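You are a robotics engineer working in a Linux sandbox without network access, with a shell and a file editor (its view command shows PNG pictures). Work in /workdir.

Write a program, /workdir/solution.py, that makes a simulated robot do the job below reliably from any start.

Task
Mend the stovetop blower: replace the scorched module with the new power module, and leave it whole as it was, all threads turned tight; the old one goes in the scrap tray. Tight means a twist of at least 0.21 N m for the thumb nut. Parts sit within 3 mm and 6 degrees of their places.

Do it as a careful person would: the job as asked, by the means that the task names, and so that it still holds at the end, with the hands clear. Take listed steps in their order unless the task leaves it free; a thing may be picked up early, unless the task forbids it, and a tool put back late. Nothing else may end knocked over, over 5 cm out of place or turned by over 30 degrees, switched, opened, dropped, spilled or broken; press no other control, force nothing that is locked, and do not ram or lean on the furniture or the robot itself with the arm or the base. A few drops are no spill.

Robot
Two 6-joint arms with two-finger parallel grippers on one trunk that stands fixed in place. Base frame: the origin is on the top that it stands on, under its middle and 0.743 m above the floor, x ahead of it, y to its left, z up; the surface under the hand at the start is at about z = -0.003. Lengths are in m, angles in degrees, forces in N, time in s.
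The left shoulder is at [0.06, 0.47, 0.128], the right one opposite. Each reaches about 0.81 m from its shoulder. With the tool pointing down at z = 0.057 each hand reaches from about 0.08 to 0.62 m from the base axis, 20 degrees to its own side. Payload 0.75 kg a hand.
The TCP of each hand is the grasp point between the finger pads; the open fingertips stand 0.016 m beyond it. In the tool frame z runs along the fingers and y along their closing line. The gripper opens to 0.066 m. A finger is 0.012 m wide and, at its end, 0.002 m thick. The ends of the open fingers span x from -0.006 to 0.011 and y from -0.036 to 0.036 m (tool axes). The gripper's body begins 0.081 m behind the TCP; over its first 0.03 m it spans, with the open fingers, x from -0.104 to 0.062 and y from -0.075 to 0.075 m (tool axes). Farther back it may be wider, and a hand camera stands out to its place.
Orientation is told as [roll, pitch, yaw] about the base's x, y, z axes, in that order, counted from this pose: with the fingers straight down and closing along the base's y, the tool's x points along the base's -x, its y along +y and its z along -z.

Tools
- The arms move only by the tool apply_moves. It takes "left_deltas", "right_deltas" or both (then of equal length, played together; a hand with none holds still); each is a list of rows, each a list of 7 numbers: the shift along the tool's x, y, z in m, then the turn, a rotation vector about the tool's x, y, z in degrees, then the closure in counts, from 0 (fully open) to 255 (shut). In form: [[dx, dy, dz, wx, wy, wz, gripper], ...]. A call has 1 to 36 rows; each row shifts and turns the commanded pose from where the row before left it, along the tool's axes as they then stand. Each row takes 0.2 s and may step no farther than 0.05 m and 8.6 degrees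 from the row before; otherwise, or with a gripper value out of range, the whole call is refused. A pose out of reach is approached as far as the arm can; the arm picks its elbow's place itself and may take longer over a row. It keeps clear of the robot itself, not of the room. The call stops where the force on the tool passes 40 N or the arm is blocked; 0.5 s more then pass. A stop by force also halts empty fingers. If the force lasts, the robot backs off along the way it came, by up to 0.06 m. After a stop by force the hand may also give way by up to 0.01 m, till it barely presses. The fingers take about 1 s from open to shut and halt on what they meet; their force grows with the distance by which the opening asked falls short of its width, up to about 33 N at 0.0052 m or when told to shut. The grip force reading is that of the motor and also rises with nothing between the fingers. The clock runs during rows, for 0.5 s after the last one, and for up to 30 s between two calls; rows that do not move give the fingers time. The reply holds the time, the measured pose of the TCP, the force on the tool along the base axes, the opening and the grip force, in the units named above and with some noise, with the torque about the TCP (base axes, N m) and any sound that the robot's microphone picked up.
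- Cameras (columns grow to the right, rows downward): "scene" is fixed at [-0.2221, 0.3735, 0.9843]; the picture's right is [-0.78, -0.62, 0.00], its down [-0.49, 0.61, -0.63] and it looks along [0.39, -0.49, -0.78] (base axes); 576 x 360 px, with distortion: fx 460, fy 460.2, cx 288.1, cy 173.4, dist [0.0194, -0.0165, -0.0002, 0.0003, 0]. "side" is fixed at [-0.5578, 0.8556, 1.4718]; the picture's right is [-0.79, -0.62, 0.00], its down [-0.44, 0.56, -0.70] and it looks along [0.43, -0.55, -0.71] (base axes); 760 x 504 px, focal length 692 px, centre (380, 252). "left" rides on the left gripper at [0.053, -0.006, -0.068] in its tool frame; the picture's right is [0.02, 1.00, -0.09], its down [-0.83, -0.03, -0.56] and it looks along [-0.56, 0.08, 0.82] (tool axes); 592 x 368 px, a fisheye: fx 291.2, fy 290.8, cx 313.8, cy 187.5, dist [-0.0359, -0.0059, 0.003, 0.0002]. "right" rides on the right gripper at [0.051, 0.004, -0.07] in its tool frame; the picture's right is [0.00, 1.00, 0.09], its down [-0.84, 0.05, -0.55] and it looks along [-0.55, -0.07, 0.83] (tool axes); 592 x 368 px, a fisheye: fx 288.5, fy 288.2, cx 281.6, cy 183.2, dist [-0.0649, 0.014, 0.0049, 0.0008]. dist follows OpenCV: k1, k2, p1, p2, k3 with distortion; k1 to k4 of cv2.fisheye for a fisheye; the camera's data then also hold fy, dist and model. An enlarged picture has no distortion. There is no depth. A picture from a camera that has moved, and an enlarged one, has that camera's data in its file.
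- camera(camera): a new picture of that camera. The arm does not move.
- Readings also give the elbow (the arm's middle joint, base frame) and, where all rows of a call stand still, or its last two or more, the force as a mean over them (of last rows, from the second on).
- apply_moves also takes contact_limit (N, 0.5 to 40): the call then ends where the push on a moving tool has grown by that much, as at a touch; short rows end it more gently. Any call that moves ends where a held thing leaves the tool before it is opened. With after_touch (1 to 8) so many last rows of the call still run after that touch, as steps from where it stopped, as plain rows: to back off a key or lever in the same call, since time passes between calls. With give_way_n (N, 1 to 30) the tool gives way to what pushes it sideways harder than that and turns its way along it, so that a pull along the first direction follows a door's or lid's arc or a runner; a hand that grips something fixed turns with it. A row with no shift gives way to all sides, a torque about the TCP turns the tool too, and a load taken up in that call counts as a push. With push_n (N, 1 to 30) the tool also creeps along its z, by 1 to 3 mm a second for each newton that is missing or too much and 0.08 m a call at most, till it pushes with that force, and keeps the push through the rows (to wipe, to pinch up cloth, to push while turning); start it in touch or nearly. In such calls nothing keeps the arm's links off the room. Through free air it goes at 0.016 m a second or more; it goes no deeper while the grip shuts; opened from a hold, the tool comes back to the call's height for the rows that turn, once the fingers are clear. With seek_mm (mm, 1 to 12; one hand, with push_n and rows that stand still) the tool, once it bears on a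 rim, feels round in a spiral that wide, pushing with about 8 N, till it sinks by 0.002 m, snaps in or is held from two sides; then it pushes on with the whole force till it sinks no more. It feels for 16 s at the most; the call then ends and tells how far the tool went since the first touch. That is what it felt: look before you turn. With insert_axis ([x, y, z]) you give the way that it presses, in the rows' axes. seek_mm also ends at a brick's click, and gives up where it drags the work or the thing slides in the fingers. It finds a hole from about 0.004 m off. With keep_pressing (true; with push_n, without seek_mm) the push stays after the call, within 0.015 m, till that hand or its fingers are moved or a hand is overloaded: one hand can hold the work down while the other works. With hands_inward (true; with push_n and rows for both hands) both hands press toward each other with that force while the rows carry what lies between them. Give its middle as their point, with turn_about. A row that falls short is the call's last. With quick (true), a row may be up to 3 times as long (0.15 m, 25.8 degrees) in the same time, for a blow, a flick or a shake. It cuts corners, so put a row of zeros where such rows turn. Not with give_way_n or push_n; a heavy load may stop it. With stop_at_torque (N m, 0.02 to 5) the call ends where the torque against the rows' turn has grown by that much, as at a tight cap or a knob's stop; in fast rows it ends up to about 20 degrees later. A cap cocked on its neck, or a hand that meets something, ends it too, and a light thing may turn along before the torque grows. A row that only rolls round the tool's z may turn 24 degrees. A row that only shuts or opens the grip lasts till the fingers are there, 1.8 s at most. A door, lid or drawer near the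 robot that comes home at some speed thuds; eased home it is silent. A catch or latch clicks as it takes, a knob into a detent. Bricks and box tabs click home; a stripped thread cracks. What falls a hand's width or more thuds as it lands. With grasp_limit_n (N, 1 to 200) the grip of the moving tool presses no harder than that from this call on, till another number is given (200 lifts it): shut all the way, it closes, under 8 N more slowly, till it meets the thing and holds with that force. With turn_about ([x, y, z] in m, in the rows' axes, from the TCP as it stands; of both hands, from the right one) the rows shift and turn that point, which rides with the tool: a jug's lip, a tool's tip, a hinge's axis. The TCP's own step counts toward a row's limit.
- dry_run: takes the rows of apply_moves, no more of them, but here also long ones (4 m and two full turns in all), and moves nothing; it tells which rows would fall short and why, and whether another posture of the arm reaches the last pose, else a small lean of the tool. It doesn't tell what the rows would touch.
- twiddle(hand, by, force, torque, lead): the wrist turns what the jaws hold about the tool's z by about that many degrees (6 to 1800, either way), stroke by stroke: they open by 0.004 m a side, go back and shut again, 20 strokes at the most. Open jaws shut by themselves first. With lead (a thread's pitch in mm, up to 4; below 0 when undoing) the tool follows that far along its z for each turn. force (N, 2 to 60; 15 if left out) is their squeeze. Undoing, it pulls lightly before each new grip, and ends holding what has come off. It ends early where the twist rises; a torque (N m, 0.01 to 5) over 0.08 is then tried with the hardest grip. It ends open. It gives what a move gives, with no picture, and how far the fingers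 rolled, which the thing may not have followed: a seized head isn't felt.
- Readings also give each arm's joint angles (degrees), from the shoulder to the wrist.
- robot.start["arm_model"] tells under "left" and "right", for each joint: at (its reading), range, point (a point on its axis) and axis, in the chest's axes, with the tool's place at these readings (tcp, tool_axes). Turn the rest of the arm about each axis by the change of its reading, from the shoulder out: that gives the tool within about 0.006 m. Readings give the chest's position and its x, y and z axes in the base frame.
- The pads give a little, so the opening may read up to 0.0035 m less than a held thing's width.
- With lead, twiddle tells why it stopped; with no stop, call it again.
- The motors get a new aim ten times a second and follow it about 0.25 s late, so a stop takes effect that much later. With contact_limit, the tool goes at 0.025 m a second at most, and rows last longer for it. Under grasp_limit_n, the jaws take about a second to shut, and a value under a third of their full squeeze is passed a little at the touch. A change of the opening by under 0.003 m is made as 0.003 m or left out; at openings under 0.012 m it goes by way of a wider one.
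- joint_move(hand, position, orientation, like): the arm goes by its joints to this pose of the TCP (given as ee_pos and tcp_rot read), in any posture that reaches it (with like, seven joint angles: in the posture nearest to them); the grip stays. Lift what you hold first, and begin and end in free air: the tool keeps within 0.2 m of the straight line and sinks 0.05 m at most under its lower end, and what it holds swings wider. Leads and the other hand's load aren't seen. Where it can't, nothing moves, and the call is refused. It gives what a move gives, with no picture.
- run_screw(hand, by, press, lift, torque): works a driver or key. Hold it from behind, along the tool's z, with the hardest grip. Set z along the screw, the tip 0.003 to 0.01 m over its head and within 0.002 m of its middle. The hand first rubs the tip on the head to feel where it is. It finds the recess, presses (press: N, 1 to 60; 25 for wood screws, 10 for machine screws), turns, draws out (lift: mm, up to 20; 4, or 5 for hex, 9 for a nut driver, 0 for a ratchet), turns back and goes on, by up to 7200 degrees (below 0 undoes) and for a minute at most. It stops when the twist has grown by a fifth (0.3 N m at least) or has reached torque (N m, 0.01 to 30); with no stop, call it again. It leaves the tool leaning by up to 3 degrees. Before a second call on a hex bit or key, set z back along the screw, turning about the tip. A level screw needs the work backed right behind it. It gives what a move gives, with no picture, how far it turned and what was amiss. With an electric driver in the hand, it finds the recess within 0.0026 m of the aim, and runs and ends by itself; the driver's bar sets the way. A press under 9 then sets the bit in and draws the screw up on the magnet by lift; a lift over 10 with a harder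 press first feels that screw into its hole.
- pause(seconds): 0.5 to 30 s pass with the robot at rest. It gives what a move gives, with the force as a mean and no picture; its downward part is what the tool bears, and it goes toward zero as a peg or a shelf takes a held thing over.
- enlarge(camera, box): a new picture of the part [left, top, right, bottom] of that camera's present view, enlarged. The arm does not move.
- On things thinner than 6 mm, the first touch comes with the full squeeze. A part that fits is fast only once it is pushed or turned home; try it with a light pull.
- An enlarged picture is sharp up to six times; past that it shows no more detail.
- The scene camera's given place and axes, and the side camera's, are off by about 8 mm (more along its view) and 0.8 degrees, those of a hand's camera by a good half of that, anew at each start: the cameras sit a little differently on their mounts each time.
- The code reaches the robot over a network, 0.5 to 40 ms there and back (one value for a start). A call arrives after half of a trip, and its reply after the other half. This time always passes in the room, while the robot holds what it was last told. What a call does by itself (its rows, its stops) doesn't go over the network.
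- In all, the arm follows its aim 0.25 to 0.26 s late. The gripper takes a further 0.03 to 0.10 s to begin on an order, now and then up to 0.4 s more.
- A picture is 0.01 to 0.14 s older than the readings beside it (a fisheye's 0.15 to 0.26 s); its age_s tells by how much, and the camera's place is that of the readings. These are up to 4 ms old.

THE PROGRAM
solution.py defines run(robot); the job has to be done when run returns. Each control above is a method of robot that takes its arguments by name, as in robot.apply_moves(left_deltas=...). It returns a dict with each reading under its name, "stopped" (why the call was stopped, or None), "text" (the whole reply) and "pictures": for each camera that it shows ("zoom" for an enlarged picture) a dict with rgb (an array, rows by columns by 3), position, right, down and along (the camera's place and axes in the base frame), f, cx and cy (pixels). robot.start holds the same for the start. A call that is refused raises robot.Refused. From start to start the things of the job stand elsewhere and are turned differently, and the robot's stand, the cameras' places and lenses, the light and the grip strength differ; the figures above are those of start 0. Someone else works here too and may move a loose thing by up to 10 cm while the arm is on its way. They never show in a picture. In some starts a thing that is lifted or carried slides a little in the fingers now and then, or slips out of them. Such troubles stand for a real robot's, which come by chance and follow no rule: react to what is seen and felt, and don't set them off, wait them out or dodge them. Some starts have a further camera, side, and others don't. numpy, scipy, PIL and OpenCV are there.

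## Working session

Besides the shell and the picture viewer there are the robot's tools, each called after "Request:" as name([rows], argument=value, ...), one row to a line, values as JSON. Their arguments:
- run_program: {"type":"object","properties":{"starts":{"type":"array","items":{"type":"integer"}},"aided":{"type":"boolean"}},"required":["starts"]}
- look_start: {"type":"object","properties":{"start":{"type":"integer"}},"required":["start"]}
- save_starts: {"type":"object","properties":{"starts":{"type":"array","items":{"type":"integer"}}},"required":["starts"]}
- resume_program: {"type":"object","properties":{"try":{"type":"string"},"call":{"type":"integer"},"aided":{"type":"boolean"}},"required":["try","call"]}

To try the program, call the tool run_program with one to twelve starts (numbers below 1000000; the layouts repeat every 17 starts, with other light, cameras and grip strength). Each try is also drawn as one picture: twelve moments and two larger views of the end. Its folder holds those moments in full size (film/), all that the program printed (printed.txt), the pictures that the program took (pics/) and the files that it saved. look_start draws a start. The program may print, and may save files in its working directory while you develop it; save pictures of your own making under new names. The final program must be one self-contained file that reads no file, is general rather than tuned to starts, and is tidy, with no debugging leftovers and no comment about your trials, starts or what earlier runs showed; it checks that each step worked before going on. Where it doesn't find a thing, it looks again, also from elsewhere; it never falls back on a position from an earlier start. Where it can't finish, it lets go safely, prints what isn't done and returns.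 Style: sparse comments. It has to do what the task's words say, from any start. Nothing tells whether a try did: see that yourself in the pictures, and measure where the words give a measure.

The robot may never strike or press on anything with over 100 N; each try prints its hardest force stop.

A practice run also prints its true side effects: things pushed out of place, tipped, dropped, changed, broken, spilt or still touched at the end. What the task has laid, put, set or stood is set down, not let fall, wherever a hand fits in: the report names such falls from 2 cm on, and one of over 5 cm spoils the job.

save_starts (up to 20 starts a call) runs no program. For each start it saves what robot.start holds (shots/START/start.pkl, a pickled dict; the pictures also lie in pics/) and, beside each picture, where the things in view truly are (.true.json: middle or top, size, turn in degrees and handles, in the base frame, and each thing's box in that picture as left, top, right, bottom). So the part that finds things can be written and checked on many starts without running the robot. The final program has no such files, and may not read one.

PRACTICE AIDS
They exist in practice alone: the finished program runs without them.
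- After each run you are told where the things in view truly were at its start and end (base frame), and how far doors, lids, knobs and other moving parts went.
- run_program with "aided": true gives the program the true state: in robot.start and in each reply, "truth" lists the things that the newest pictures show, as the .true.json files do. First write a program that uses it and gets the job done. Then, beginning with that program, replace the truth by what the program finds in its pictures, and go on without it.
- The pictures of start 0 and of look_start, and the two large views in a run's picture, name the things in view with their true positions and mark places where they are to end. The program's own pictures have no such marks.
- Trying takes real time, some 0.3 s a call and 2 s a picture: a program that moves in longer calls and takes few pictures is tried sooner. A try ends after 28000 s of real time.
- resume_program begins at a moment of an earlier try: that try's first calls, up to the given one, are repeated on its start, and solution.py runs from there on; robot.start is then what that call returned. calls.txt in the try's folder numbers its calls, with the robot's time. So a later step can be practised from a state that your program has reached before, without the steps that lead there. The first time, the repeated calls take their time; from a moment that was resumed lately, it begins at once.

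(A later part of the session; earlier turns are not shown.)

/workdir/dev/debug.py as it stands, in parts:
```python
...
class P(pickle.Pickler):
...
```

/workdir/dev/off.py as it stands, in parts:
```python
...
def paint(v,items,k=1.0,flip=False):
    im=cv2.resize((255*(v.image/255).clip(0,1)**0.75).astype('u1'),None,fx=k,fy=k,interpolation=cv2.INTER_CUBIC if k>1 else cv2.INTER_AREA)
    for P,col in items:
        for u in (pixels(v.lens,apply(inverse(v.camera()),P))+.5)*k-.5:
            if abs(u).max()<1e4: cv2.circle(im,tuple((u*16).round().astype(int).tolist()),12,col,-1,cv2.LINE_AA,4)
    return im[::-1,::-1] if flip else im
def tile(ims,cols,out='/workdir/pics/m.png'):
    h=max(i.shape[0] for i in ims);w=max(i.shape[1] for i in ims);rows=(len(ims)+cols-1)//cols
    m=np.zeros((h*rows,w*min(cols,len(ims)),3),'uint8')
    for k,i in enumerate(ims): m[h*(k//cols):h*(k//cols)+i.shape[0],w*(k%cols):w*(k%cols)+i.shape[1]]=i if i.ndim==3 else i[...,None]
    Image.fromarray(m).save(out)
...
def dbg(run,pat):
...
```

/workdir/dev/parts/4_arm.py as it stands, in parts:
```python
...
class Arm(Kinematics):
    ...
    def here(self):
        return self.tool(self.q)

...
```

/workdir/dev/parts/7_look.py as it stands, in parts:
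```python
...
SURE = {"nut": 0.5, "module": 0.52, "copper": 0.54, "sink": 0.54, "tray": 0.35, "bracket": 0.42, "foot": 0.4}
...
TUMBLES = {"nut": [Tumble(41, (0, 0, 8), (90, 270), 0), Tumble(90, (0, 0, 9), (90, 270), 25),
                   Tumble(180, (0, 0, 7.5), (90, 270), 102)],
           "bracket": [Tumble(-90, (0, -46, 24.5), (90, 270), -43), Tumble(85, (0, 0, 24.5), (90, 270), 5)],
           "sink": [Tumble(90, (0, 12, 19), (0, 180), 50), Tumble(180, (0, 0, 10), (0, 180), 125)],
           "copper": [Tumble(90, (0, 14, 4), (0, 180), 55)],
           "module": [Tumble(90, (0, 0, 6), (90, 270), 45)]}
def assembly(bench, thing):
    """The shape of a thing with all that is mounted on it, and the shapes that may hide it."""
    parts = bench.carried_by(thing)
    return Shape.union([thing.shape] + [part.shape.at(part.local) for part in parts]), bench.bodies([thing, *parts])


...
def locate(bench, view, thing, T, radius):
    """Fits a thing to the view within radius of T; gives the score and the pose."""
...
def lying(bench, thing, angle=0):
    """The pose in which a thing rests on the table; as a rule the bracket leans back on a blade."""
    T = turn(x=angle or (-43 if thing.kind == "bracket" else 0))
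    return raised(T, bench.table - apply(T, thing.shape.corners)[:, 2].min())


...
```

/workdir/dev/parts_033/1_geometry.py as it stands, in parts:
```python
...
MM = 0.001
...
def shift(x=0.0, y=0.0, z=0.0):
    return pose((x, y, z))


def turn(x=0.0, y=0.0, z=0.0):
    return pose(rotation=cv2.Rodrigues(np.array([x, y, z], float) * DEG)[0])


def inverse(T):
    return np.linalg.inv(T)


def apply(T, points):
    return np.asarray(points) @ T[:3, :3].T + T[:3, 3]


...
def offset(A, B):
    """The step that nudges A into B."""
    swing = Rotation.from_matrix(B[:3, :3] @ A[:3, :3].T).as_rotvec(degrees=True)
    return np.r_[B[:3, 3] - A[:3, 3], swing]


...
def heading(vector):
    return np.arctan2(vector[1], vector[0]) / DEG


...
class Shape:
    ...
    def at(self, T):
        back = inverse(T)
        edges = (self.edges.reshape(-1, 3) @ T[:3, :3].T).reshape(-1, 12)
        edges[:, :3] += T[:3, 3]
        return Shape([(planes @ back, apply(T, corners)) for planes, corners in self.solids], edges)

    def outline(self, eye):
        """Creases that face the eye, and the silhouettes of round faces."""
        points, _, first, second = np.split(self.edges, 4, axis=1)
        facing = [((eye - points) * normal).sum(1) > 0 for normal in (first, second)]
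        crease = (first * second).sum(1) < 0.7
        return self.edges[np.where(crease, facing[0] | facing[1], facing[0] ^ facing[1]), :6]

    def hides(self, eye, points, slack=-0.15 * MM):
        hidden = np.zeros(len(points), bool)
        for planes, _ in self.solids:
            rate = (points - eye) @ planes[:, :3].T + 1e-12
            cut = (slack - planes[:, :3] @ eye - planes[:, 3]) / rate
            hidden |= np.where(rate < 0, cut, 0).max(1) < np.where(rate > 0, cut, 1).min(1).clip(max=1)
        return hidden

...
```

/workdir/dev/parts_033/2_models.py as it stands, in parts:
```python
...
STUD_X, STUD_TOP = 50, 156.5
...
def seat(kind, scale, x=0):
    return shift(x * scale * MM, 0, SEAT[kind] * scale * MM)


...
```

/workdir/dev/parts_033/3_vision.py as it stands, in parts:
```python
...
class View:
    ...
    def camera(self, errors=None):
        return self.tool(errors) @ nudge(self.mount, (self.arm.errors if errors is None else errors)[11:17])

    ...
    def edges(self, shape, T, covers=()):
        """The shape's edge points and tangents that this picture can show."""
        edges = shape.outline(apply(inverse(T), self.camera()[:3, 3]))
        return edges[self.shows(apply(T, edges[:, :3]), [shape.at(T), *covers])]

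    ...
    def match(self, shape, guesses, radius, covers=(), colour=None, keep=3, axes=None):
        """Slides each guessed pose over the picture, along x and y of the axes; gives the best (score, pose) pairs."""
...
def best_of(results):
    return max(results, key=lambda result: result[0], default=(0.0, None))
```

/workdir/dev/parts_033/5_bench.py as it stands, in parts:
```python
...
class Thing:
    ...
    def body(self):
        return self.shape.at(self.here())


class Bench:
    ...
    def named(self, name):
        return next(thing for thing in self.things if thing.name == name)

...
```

View /workdir/pics/m.png

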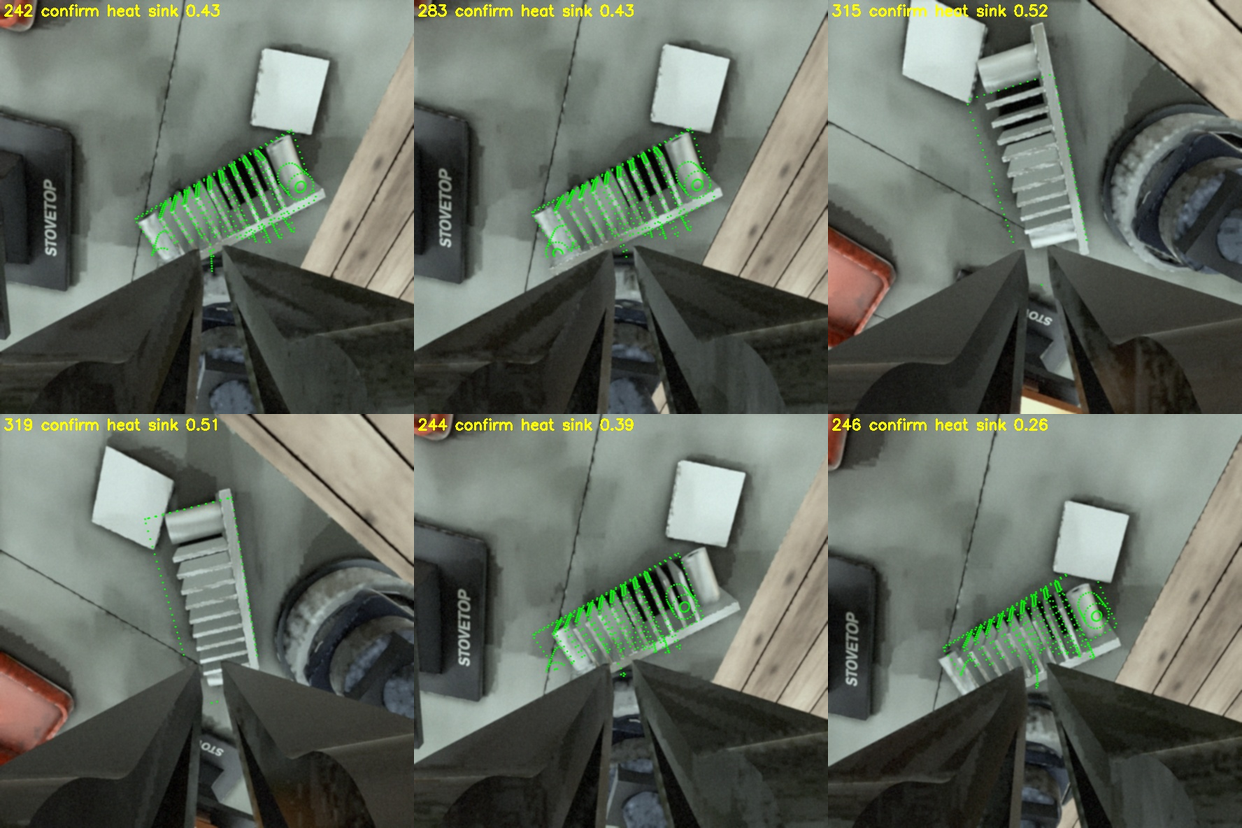

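```bash
cd /workdir/dev; cat > t1.py <<'E'
from off import *
def faces(bench,thing,T):
    centre=thing.shape.at(T).centre;out=[]
    for angle in [0]+[t.angle for t in TUMBLES.get(thing.kind,())]:
        for yaw in (0,180) if angle%180 else (0,):
            G=turn(z=heading(T[:2,0])+yaw)@lying(bench,thing,angle)
            out.append((angle,yaw,shift(*(centre-thing.shape.at(G).centre)[:2])@G))
    return out
for run,pats in (('034_start21',['0242','0244','0246','0283','0315','0319']),):
  for p in pats:
    for n,J,(v,name,T) in dbg(run,p+'_confirm'):
        b=J.bench;th=b.named(name);t=time.time()
        print(n,[(a,y,round(locate(b,v,th,G,0.03)[0],2)) for a,y,G in faces(b,th,T)],round(time.time()-t,1))
E
python3 t1.py; cd ..; ./ag 034_start26 6 3 | grep -v truth | head -70
```

```text
21:0242_confirm [(0, 0, np.float64(0.39)), (90, 0, np.float64(0.66)), (90, 180, np.float64(0.3)), (180, 0, np.float64(0.44))] 1.0
21:0244_confirm [(0, 0, np.float64(0.39)), (90, 0, np.float64(0.65)), (90, 180, np.float64(0.29)), (180, 0, np.float64(0.42))] 0.9
21:0246_confirm [(0, 0, np.float64(0.43)), (90, 0, np.float64(0.65)), (90, 180, np.float64(0.28)), (180, 0, np.float64(0.4))] 0.8
21:0283_confirm [(0, 0, np.float64(0.43)), (90, 0, np.float64(0.63)), (90, 180, np.float64(0.31)), (180, 0, np.float64(0.43))] 1.0
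21:0315_confirm [(0, 0, np.float64(0.29)), (90, 0, np.float64(0.6)), (90, 180, np.float64(0.54)), (180, 0, np.float64(0.52))] 0.6
21:0319_confirm [(0, 0, np.float64(0.39)), (90, 0, np.float64(0.71)), (90, 180, np.float64(0.65)), (180, 0, np.float64(0.51))] 0.5
## 034_start26
428 grip heat sink 15.00
430 look heat sink .71 [.7 -.3 -.2 .1 0 -.2]
435 closed heat sink -.08 [-1.0 -2.1 -1.7 -.6 .3 0]
437 look heat sink .70 [-1.1 -.3 -.4 .2 -.7 0]
439 !! None ['heard: thud']
441 INJECT heat sink [338.5 -179.9 163.0] .00
441 AGAIN injected
451 confirm heat sink .54 [341.3 -148.2 5.0]
453 confirm heat sink .42 [343.8 -173.6 -2.9]
505 confirm heat sink .06 [155.7 370.5 34.6]
508 confirm heat sink .20 [190.5 -455.1 33.5]
510 confirm heat sink .00 [105.3 -387.4 34.5]
510 AGAIN the heat sink can't be found
518 confirm heat sink .28 [360.2 -174.5 -6.5]
520 confirm heat sink .18 [140.6 -385.3 -4.8]
```

```bash
cd /workdir; ./lg 034_start26 445 640 | grep -v "\.[012][0-9] \[" ; ./sh_ 3 0.6 '26:451,453,518'
```

```text
451 confirm heat sink .54 [341.3 -148.2 5.0]
453 confirm heat sink .42 [343.8 -173.6 -2.9]
455 confirm heat sink .33 [347.6 -145.9 -6.4]
500 confirm heat sink .44 [192.0 -405.2 38.3]
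502 confirm heat sink .45 [192.3 -433.3 32.7]
510 AGAIN the heat sink can't be found
524 confirm heat sink .30 [224.3 -219.8 34.4]
528 confirm heat sink .76 [318.9 -179.8 21.4]
528 grip heat sink 15.00
529 grip heat sink 15.00
531 look heat sink .63 [0 -.3 -.3 -.2 0 .1]
535 closed heat sink -12.58 [-1.2 0 -.1 0 0 .1]
537 look heat sink .60 [-.5 .3 -.6 .8 -.4 -.2]
539 look heat sink .57 [-.5 -.4 -.1 -.3 .9 -.2]
541 touch 1.56 -.25
552 confirm heat sink .71 [337.7 -239.5 -4.0]
552 grip heat sink 15.00
553 grip heat sink 15.00
555 look heat sink .70 [.1 -.3 -.9 0 0 0]
562 look heat sink .67 [.4 0 -.2 -.1 -.4 .1]
564 look heat sink .68 [.2 .1 .1 -.1 0 -.1]
566 look blower .60 [-.4 -.1 0 0 0 -.1]
568 look heat sink .68 [-.1 -.2 -.4 -.3 -.1 0]
582 look heat sink .69 [-.2 0 .2 .2 0 -.1]
582 entry 0 0 [4.9 4.6] [-.1 0 55.6 0 .4 -.1]
584 look heat sink .69 [-.1 .1 0 .2 .2 .1]
584 entry 0 0 [12.3 10.8] [.2 .3 48.8 -.7 .6 0]
586 touch 4.54 .50
587 touch .00 .50
588 mounted heat sink [.3 -1.2 .5 -.2 .1 -.1]
591 look blower .67 [.5 -.9 .6 .1 -.1 -.1]
591 misfit heat sink .69 [-.1 .3 -.2 .4 .2 .1]
591 ===== put_on motor bracket 1334 1609
591 grip motor bracket 15.00
592 grip motor bracket 15.00
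594 look motor bracket .62 [0 0 0 0 -.1 -.1]
602 closed motor bracket -1.98 [0 -1.5 -.1 .1 .2 -.3]
604 look motor bracket .59 [-.4 -1.0 .1 -.2 -.7 .5]
607 look motor bracket .59 [-.2 .1 0 -.1 -.2 0]
608 look blower .64 [-.5 0 0 0 0 -.1]
623 look motor bracket .57 [.4 -.3 -.1 -.2 -.3 -.1]
623 entry 0 0 [-.4 -.4] [.6 -1.5 21.6 -.1 -.6 -.2]
625 look motor bracket .57 [.4 0 .3 .1 .1 0]
3
```

View /workdir/pics/m.png

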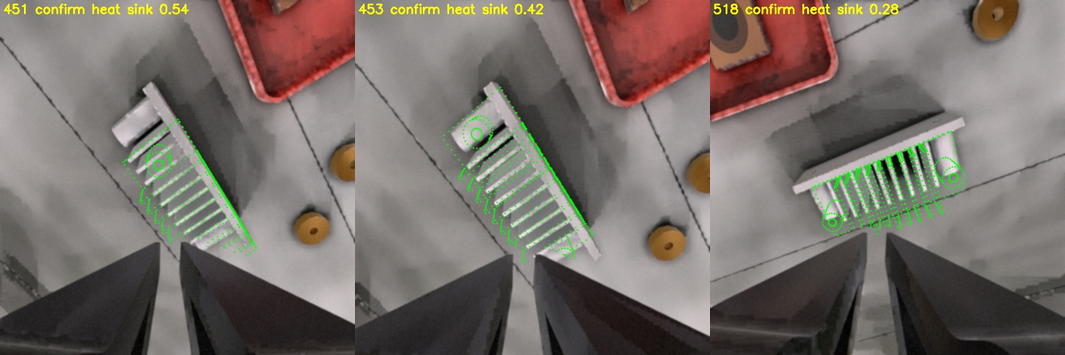

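```bash
cd /workdir; for s in 32 22 29; do echo "## $s"; n=$(grep -n "INJECT" runs/034_start$s/log.txt | tail -1 | cut -d: -f2 | cut -d' ' -f1); ./lg 034_start$s $((n-6)) $((n+60)) | grep -v "\.[012][0-9] \[" | uniq -c -f1 | head -24; done; ./lg 034_start29 560 680 | grep -v "\.[012][0-9] \[" | cut -c1-140 | head -40
```

```text
## 32
      1 333 closed heat sink -.36 [-.4 -.3 -.4 .3 .1 -.2]
      1 335 look heat sink .75 [.3 -.6 -.6 .3 -.5 -.1]
      1 339 INJECT heat sink [121.4 -52.0 178.3] .00
      1 339 AGAIN injected
      1 350 confirm heat sink .39 [-18.5 -1.5 -4.4]
      1 352 confirm heat sink .32 [3.4 -8.3 -4.5]
      1 356 confirm heat sink .68 [143.1 -22.5 30.5]
      1 356 ===== take_off copper plate 900 1143
      1 356 grip copper plate -1000.00
      1 357 grip copper plate 12.40
      1 359 look blower .64 [.3 -.3 0 .1 0 .1]
      1 367 look copper plate .71 [-1.5 -.2 -1.8 -1.5 -.4 -.5]
      1 369 look copper plate .69 [.1 .5 .1 0 0 0]
      1 371 touch 5.33 -.81
      1 372 touch 2.11 -2.92
      1 373 touch .00 -2.92
      1 377 look copper plate .81 [-.1 1.1 2.1 0 0 .5]
      1 377 ===== scrap scorched module 944 1185
      1 379 confirm scrap tray .53 [201.5 -241.4 -5.8]
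      2 379 grip scorched module 10.76
      1 382 look blower .66 [-.3 0 -1.1 0 0 .1]
      1 386 closed scorched module 6.53 [.5 -.2 -1.5 .1 -.2 -.1]
      1 393 closed scorched module -.47 [-.5 -.9 .9 -1.0 .2 -.1]
      1 395 look scorched module .73 [.5 -2.0 -1.2 -3.0 -2.9 .7]
## 22
      1 439 look blower .66 [-.1 -.1 0 0 0 -.1]
      1 445 INJECT motor bracket [201.0 207.5 171.3] .00
      1 445 AGAIN injected
      1 503 confirm motor bracket .34 [365.5 158.6 34.1]
      1 505 confirm motor bracket .33 [365.8 158.3 56.0]
## 29
      1 229 look motor bracket .58 [-.7 -.8 -.4 .5 .3 0]
      1 233 INJECT motor bracket [81.3 -122.1 220.9] .00
      1 233 AGAIN injected
583 confirm motor bracket .42 [275.4 215.2 43.2]
583 ===== take_off heat sink 1723 2333
584 grip heat sink 15.00
587 look blower .48 [-.2 -1.0 -.6 0 .1 -.5]
597 AGAIN the fingers missed the heat sink
600 grip heat sink 15.00
602 look blower .36 [13.0 -18.9 -.1 0 .1 5.8]
610 confirm blower .52 [90.8 -149.0 -4.9]
610 grip heat sink 15.00
612 look blower .50 [.1 -.6 .1 -.2 -.1 0]
613 !! stopped in row 5 (right hand): the force on the tool passed its limit at 46 N (the readings are from after the stop); the commanded p
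614 AGAIN stopped in row 5 (right hand): the force on the tool passed its limit at 46 N (the readings are from after the stop); the commande
616 grip heat sink 15.00
618 look blower .52 [.8 -.6 0 0 -.1 -.2]
619 !! stopped in row 5 (right hand): the force on the tool passed its limit at 47 N (the readings are from after the stop); the commanded p
620 AGAIN stopped in row 5 (right hand): the force on the tool passed its limit at 47 N (the readings are from after the stop); the commande
622 grip heat sink 15.00
624 look blower .55 [.6 -.3 .1 0 0 .2]
625 !! stopped in row 5 (right hand): the force on the tool passed its limit at 45 N (the readings are from after the stop); the commanded p
626 AGAIN stopped in row 5 (right hand): the force on the tool passed its limit at 45 N (the readings are from after the stop); the commande
628 grip heat sink 15.00
630 look blower .53 [0 -.3 -.3 0 0 .1]
631 !! stopped in row 5 (right hand): the force on the tool passed its limit at 47 N (the readings are from after the stop); the commanded p
632 AGAIN stopped in row 5 (right hand): the force on the tool passed its limit at 47 N (the readings are from after the stop); the commande
634 grip heat sink 15.00
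636 look blower .53 [.7 -.1 .5 0 0 -.1]
637 !! stopped in row 5 (right hand): the force on the tool passed its limit at 44 N (the readings are from after the stop); the commanded p
638 AGAIN stopped in row 5 (right hand): the force on the tool passed its limit at 44 N (the readings are from after the stop); the commande
640 grip heat sink 15.00
642 look blower .55 [-.2 -.5 -.1 0 0 .4]
643 !! stopped in row 5 (right hand): the force on the tool passed its limit at 45 N (the readings are from after the stop); the commanded p
644 AGAIN stopped in row 5 (right hand): the force on the tool passed its limit at 45 N (the readings are from after the stop); the commande
645 ===== unload  1839 2484
646 ===== unload  1841 2484
647 ===== stand_back  1842 2485
647 ===== stand_back  1842 2485
```

```bash
cd /workdir; ./lg 034_start22 445 700 | grep -v "\.[012][0-9] \[" | uniq -c -f1 | head -12; ./lg 034_start32 480 700 | uniq -c -f1 | head -14;  ./lg 034_start29 233 260; ls runs/034_start22/dbg | grep -E "04[4-6]" | head -8;  ./sh_ 3 0.7 '32:356' '22:448,450,452' '29:236,238,240,242,244'
```

```text
      1 445 INJECT motor bracket [201.0 207.5 171.3] .00
      1 445 AGAIN injected
      1 503 confirm motor bracket .34 [365.5 158.6 34.1]
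      1 505 confirm motor bracket .33 [365.8 158.3 56.0]
      1 508 confirm motor bracket .43 [57.9 -373.7 51.6]
     31 508 grip motor bracket -1000.00
      1 509 AGAIN the hand can't get at the motor bracket
     31 509 grip motor bracket -1000.00
      1 510 AGAIN the hand can't get at the motor bracket
     31 510 grip motor bracket -1000.00
      1 511 AGAIN the hand can't get at the motor bracket
     31 511 grip motor bracket -1000.00
      1 481 look copper plate .73 [-.1 -.1 -.2 -.1 -.1 0]
      1 503 look copper plate .73 [-.2 -.1 -.4 0 .2 0]
      1 503 entry 0 0 [5.5 5.9] [0 -.5 55.4 -.2 .7 -.2]
      1 505 look copper plate .71 [.3 .3 .4 -.1 .3 .1]
      1 505 entry 0 0 [12.0 11.7] [-.1 -.2 49.3 -1.0 1.2 -.1]
      1 507 touch 1.71 -.90
      1 508 mounted copper plate [-.8 -1.0 -1.0 -.6 0 .1]
      1 511 look blower .60 [-.7 -.5 -.8 .1 -.2 .4]
      1 511 misfit copper plate .80 [0 -.1 .7 .7 1.3 0]
      1 511 ===== put_on heat sink 1198 1425
      6 511 grip heat sink -1000.00
      2 511 grip motor bracket 15.00
      1 514 look motor bracket .26 [23.9 .7 8.6 2.3 -2.7 1.9]
      1 522 confirm motor bracket .50 [-6.7 -226.5 5.3]
233 INJECT motor bracket [81.3 -122.1 220.9] .00
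233 AGAIN injected
236 confirm motor bracket .26 [103.9 -120.9 127.8]
244 confirm motor bracket .24 [.1 -53.9 14.1]
246 confirm motor bracket .21 [-50.3 -189.4 17.7]
249 confirm motor bracket .22 [-10.2 -39.5 27.8]
251 confirm motor bracket .25 [86.6 -133.3 42.8]
254 confirm motor bracket .29 [-75.5 30.6 6.1]
257 confirm motor bracket .17 [150.0 -97.7 65.4]
0046_calib.pkl
0449_confirm.jpg
0449_confirm.pkl
0457_confirm.jpg
0457_confirm.pkl
0459_confirm.jpg
0459_confirm.pkl
0461_confirm.jpg
3
```

View /workdir/pics/m.png

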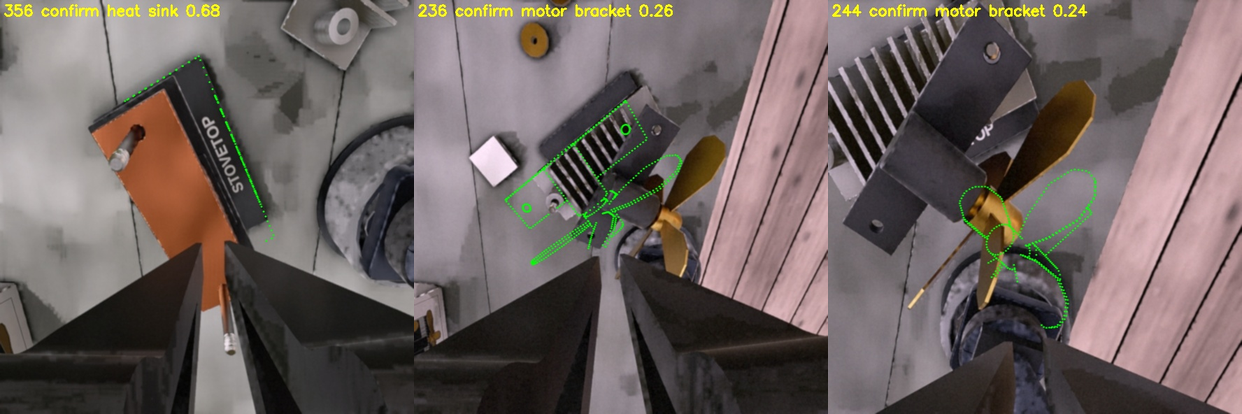

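```bash
cd /workdir; ./sh_ 3 0.7 '22:449,457,508' '29:583,251' '32:522'; cd dev; cat > t2.py <<'E'
from off import *
import re
for d in sorted(glob.glob('/workdir/runs/034_*')):
    out=[]
    for l in open(d+'/log.txt'):
        m=re.match(r'(\d+) confirm (.*) (\d\.\d\d) \[',l)
        if m and float(m[3])>=.42:
            for n,J,(v,name,T) in dbg(d.split('/')[-1],'%04d_confirm'%int(m[1])):
                b=J.bench;th=b.named(name);shape,cov=assembly(b,th)
                if float(m[3])<SURE[th.kind]-.005: continue
                eye=v.camera()[:3,3];P=shape.at(T);e=P.outline(eye);whole=(~P.hides(eye,e[:,:3])).sum()
                out.append('%s:%s %s/%.2f'%(m[1],th.kind,m[3],len(v.edges(shape,T,cov))/whole))
    print(d[-2:],*out)
E
python3 t2.py
```

```text
6
18
21 74:module 0.79/1.00 76:tray 0.48/1.00 592:sink 0.84/0.89 612:tray 0.55/0.67 616:tray 0.57/0.67 620:tray 0.48/0.37 624:tray 0.51/0.54 628:tray 0.48/0.47 632:tray 0.57/0.63 636:tray 0.48/0.61
22 67:module 0.84/1.00 70:tray 0.53/1.00 268:tray 0.55/1.00 287:tray 0.54/1.00 508:bracket 0.43/0.03
24 70:module 0.83/1.00 73:tray 0.55/1.00 315:tray 0.56/1.00 328:tray 0.53/1.00 342:tray 0.53/1.00 355:tray 0.51/1.00 374:tray 0.54/1.00 389:tray 0.53/1.00 403:tray 0.53/1.00
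25
26 71:module 0.80/1.00 73:tray 0.55/1.00 321:tray 0.53/1.00 341:tray 0.53/1.00 451:sink 0.54/0.80 528:sink 0.76/1.00 552:sink 0.71/1.00
27 75:module 0.84/1.00 77:tray 0.47/1.00 312:tray 0.54/1.00 325:tray 0.52/1.00 345:tray 0.51/1.00 369:tray 0.49/1.00 382:tray 0.55/1.00 399:tray 0.53/1.00 418:tray 0.50/1.00 430:foot 0.59/1.00
28
29 71:module 0.75/1.00 73:tray 0.54/0.84 189:nut 0.67/1.00 296:bracket 0.42/0.38 583:bracket 0.42/0.43 610:foot 0.52/1.00
31
32 71:module 0.79/1.00 74:tray 0.50/1.00 356:sink 0.68/0.72 379:tray 0.53/1.00 407:tray 0.52/1.00 522:bracket 0.50/1.00
33
```

View /workdir/pics/m.png

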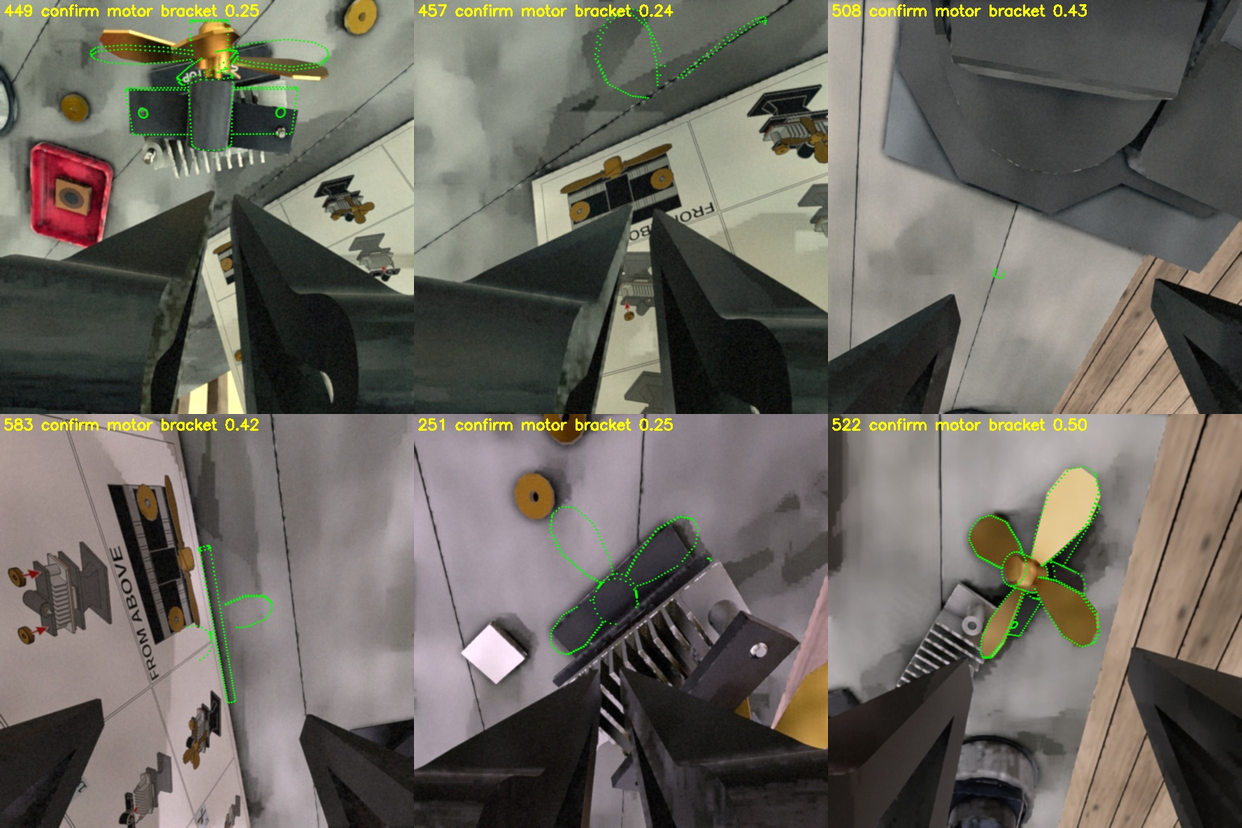

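```bash
cd /workdir; sed -n 1,200p dev/parts/1_geometry.py
```

```text
"""Mend the stovetop blower: strip it down, swap its module, and build it up again."""
import contextlib
import itertools
from collections import namedtuple

import cv2
import numpy as np
from scipy.optimize import least_squares
from scipy.spatial import ConvexHull
from scipy.spatial.transform import Rotation

MM = 0.001
DEG = np.pi / 180


class Trouble(Exception):
    """A step that could not be done."""


class NoWay(Trouble):
    """A move for which there is no room."""


# ---------------------------------------------------------------- poses

def pose(position=(0, 0, 0), rotation=None):
    T = np.eye(4)
    T[:3, 3] = position
    if rotation is not None:
        T[:3, :3] = rotation
    return T


def shift(x=0.0, y=0.0, z=0.0):
    return pose((x, y, z))


def turn(x=0.0, y=0.0, z=0.0):
    return pose(rotation=cv2.Rodrigues(np.array([x, y, z], float) * DEG)[0])


def inverse(T):
    return np.linalg.inv(T)


def apply(T, points):
    return np.asarray(points) @ T[:3, :3].T + T[:3, 3]


def nudge(T, step):
    """Shifts T and turns it about its own origin, both along the outer axes."""
    return pose(T[:3, 3] + step[:3], turn(*step[3:6])[:3, :3] @ T[:3, :3])


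def offset(A, B):
    """The step that nudges A into B."""
    swing = Rotation.from_matrix(B[:3, :3] @ A[:3, :3].T).as_rotvec(degrees=True)
    return np.r_[B[:3, 3] - A[:3, 3], swing]


def raised(T, height):
    return shift(z=height) @ T


def heading(vector):
    return np.arctan2(vector[1], vector[0]) / DEG


def length(vectors):
    return np.linalg.norm(vectors, axis=-1)


def unit(vectors):
    return vectors / (length(vectors)[..., None] + 1e-12)


# ---------------------------------------------------------------- shapes

def block(xs, ys, zs):
    return np.array(list(itertools.product(xs, ys, zs)), float)


def drum(x, y, radius, zs, sides=24):
    angles = np.arange(sides) * 2 * np.pi / sides
    return np.array([(x + radius * np.cos(a), y + radius * np.sin(a), z) for z in zs for a in angles])


def stitches(a, b, normal, other, spacing):
    """Rows of point, tangent and the two face normals along one edge."""
    count = max(1, round(length(b - a) / spacing))
    return [np.r_[a + (b - a) * (k + 0.5) / count, unit(b - a), normal, other] for k in range(count)]


class Shape:
    """Convex solids, with points along their edges."""

    def __init__(self, solids, edges):
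        self.solids, self.edges = solids, edges
        self.corners = np.vstack([corners for _, corners in solids])
        self.low, self.high = self.corners.min(0), self.corners.max(0)
        self.centre, self.radius = (self.low + self.high) / 2, length((self.high - self.low)[:2]) / 2

    @classmethod
    def build(cls, solids, holes=(), scale=1.0, spacing=2.5):
        hulls, edges = [], []
        for corners in solids:
            hull = ConvexHull(corners)
            planes = np.unique(hull.equations.round(5), axis=0)
            hulls.append((planes * [1, 1, 1, scale * MM], corners[hull.vertices] * scale * MM))
            for i, k in np.ndindex(hull.neighbors.shape):
                j = hull.neighbors[i, k]
                normals = hull.equations[[i, j], :3]
                if i < j and normals[0] @ normals[1] < 0.9999:
                    edges += stitches(*corners[np.delete(hull.simplices[i], k)], *normals, spacing)
        for x, y, z, radius in holes:
            rim = drum(x, y, radius, [z], 20)
            for a, b in zip(rim, np.roll(rim, 1, 0)):
                edges += stitches(a, b, (0, 0, 1), (0, 0, 0), spacing)
        edges = np.array(edges)
        edges[:, :3] *= scale * MM
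        return cls(hulls, edges)

    @classmethod
    def union(cls, shapes):
        return cls([s for shape in shapes for s in shape.solids], np.vstack([s.edges for s in shapes]))

    def at(self, T):
        back = inverse(T)
        edges = (self.edges.reshape(-1, 3) @ T[:3, :3].T).reshape(-1, 12)
        edges[:, :3] += T[:3, 3]
        return Shape([(planes @ back, apply(T, corners)) for planes, corners in self.solids], edges)

    def outline(self, eye):
        """Creases that face the eye, and the silhouettes of round faces."""
        points, _, first, second = np.split(self.edges, 4, axis=1)
        facing = [((eye - points) * normal).sum(1) > 0 for normal in (first, second)]
        crease = (first * second).sum(1) < 0.7
        return self.edges[np.where(crease, facing[0] | facing[1], facing[0] ^ facing[1]), :6]

    def hides(self, eye, points, slack=-0.15 * MM):
        hidden = np.zeros(len(points), bool)
        for planes, _ in self.solids:
            rate = (points - eye) @ planes[:, :3].T + 1e-12
            cut = (slack - planes[:, :3] @ eye - planes[:, 3]) / rate
            hidden |= np.where(rate < 0, cut, 0).max(1) < np.where(rate > 0, cut, 1).min(1).clip(max=1)
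        return hidden

    def distance(self, points, limit):
        points = points[((points > self.low - limit) & (points < self.high + limit)).all(1)]
        for planes, corners in self.solids:
            near = ((points > corners.min(0) - limit) & (points < corners.max(0) + limit)).all(1)
            if near.any():
                limit = min(limit, (points[near] @ planes[:, :3].T + planes[:, 3]).max(1).min())
                if limit < 0:
                    break
        return limit

    def clearance(self, others, limit):
        for other in others:
            if limit > 0 and (self.low < other.high + limit).all() and (self.high > other.low - limit).all():
                limit = self.distance(other.edges[:, :3], other.distance(self.edges[:, :3], limit))
        return limit
```

```bash
cd /workdir/dev; cat > t3.py <<'E'
from off import *
ims=[]
for run,p in (('034_start22','0449'),('034_start29','0236')):
    for n,J,(v,name,T) in dbg(run,p+'_confirm'):
        b=J.bench;th=b.named(name);t=time.time()
        R=[]
        for x in (-1,1):
            for a in (-80,-60,-40,-20,20,40,60,80):
                st=shift(x*STUD_X*b.scale*MM)
                G=b.foot.here()@th.seat@st@turn(z=a)@inverse(st)
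                s,F=locate(b,v,th,G,0.015);R.append((s,x,a,F))
        print(n,[(x,a,round(float(s),2)) for s,x,a,F in R],round(time.time()-t,1))
        s,x,a,F=best_of(R);print((offset(th.seat,inverse(b.foot.here())@F)*[1e3,1e3,1e3,1,1,1]).round(1))
        ims.append(paint(v,[(apply(F,v.edges(th.shape,F)[:,:3]),(0,255,0)),(b.foot.body().edges[:,:3],(255,0,0))]))
tile(ims,2)
E
python3 t3.py
```

```text
22:0449_confirm [(-1, -80, 0.17), (-1, -60, 0.15), (-1, -40, 0.2), (-1, -20, 0.48), (-1, 20, 0.21), (-1, 40, 0.25), (-1, 60, 0.33), (-1, 80, 0.3), (1, -80, 0.33), (1, -60, 0.26), (1, -40, 0.22), (1, -20, 0.2), (1, 20, 0.22), (1, 40, 0.21), (1, 60, 0.22), (1, 80, 0.2)] 4.8
[ -2.2 -15.    3.7   9.1   4.2 -17.2]
29:0236_confirm [(-1, -80, 0.24), (-1, -60, 0.25), (-1, -40, 0.24), (-1, -20, 0.21), (-1, 20, 0.22), (-1, 40, 0.21), (-1, 60, 0.22), (-1, 80, 0.21), (1, -80, 0.2), (1, -60, 0.22), (1, -40, 0.18), (1, -20, 0.22), (1, 20, 0.59), (1, 40, 0.59), (1, 60, 0.24), (1, 80, 0.16)] 5.0
[  4.7 -17.8   2.9  12.8  -4.9  24.5]
```

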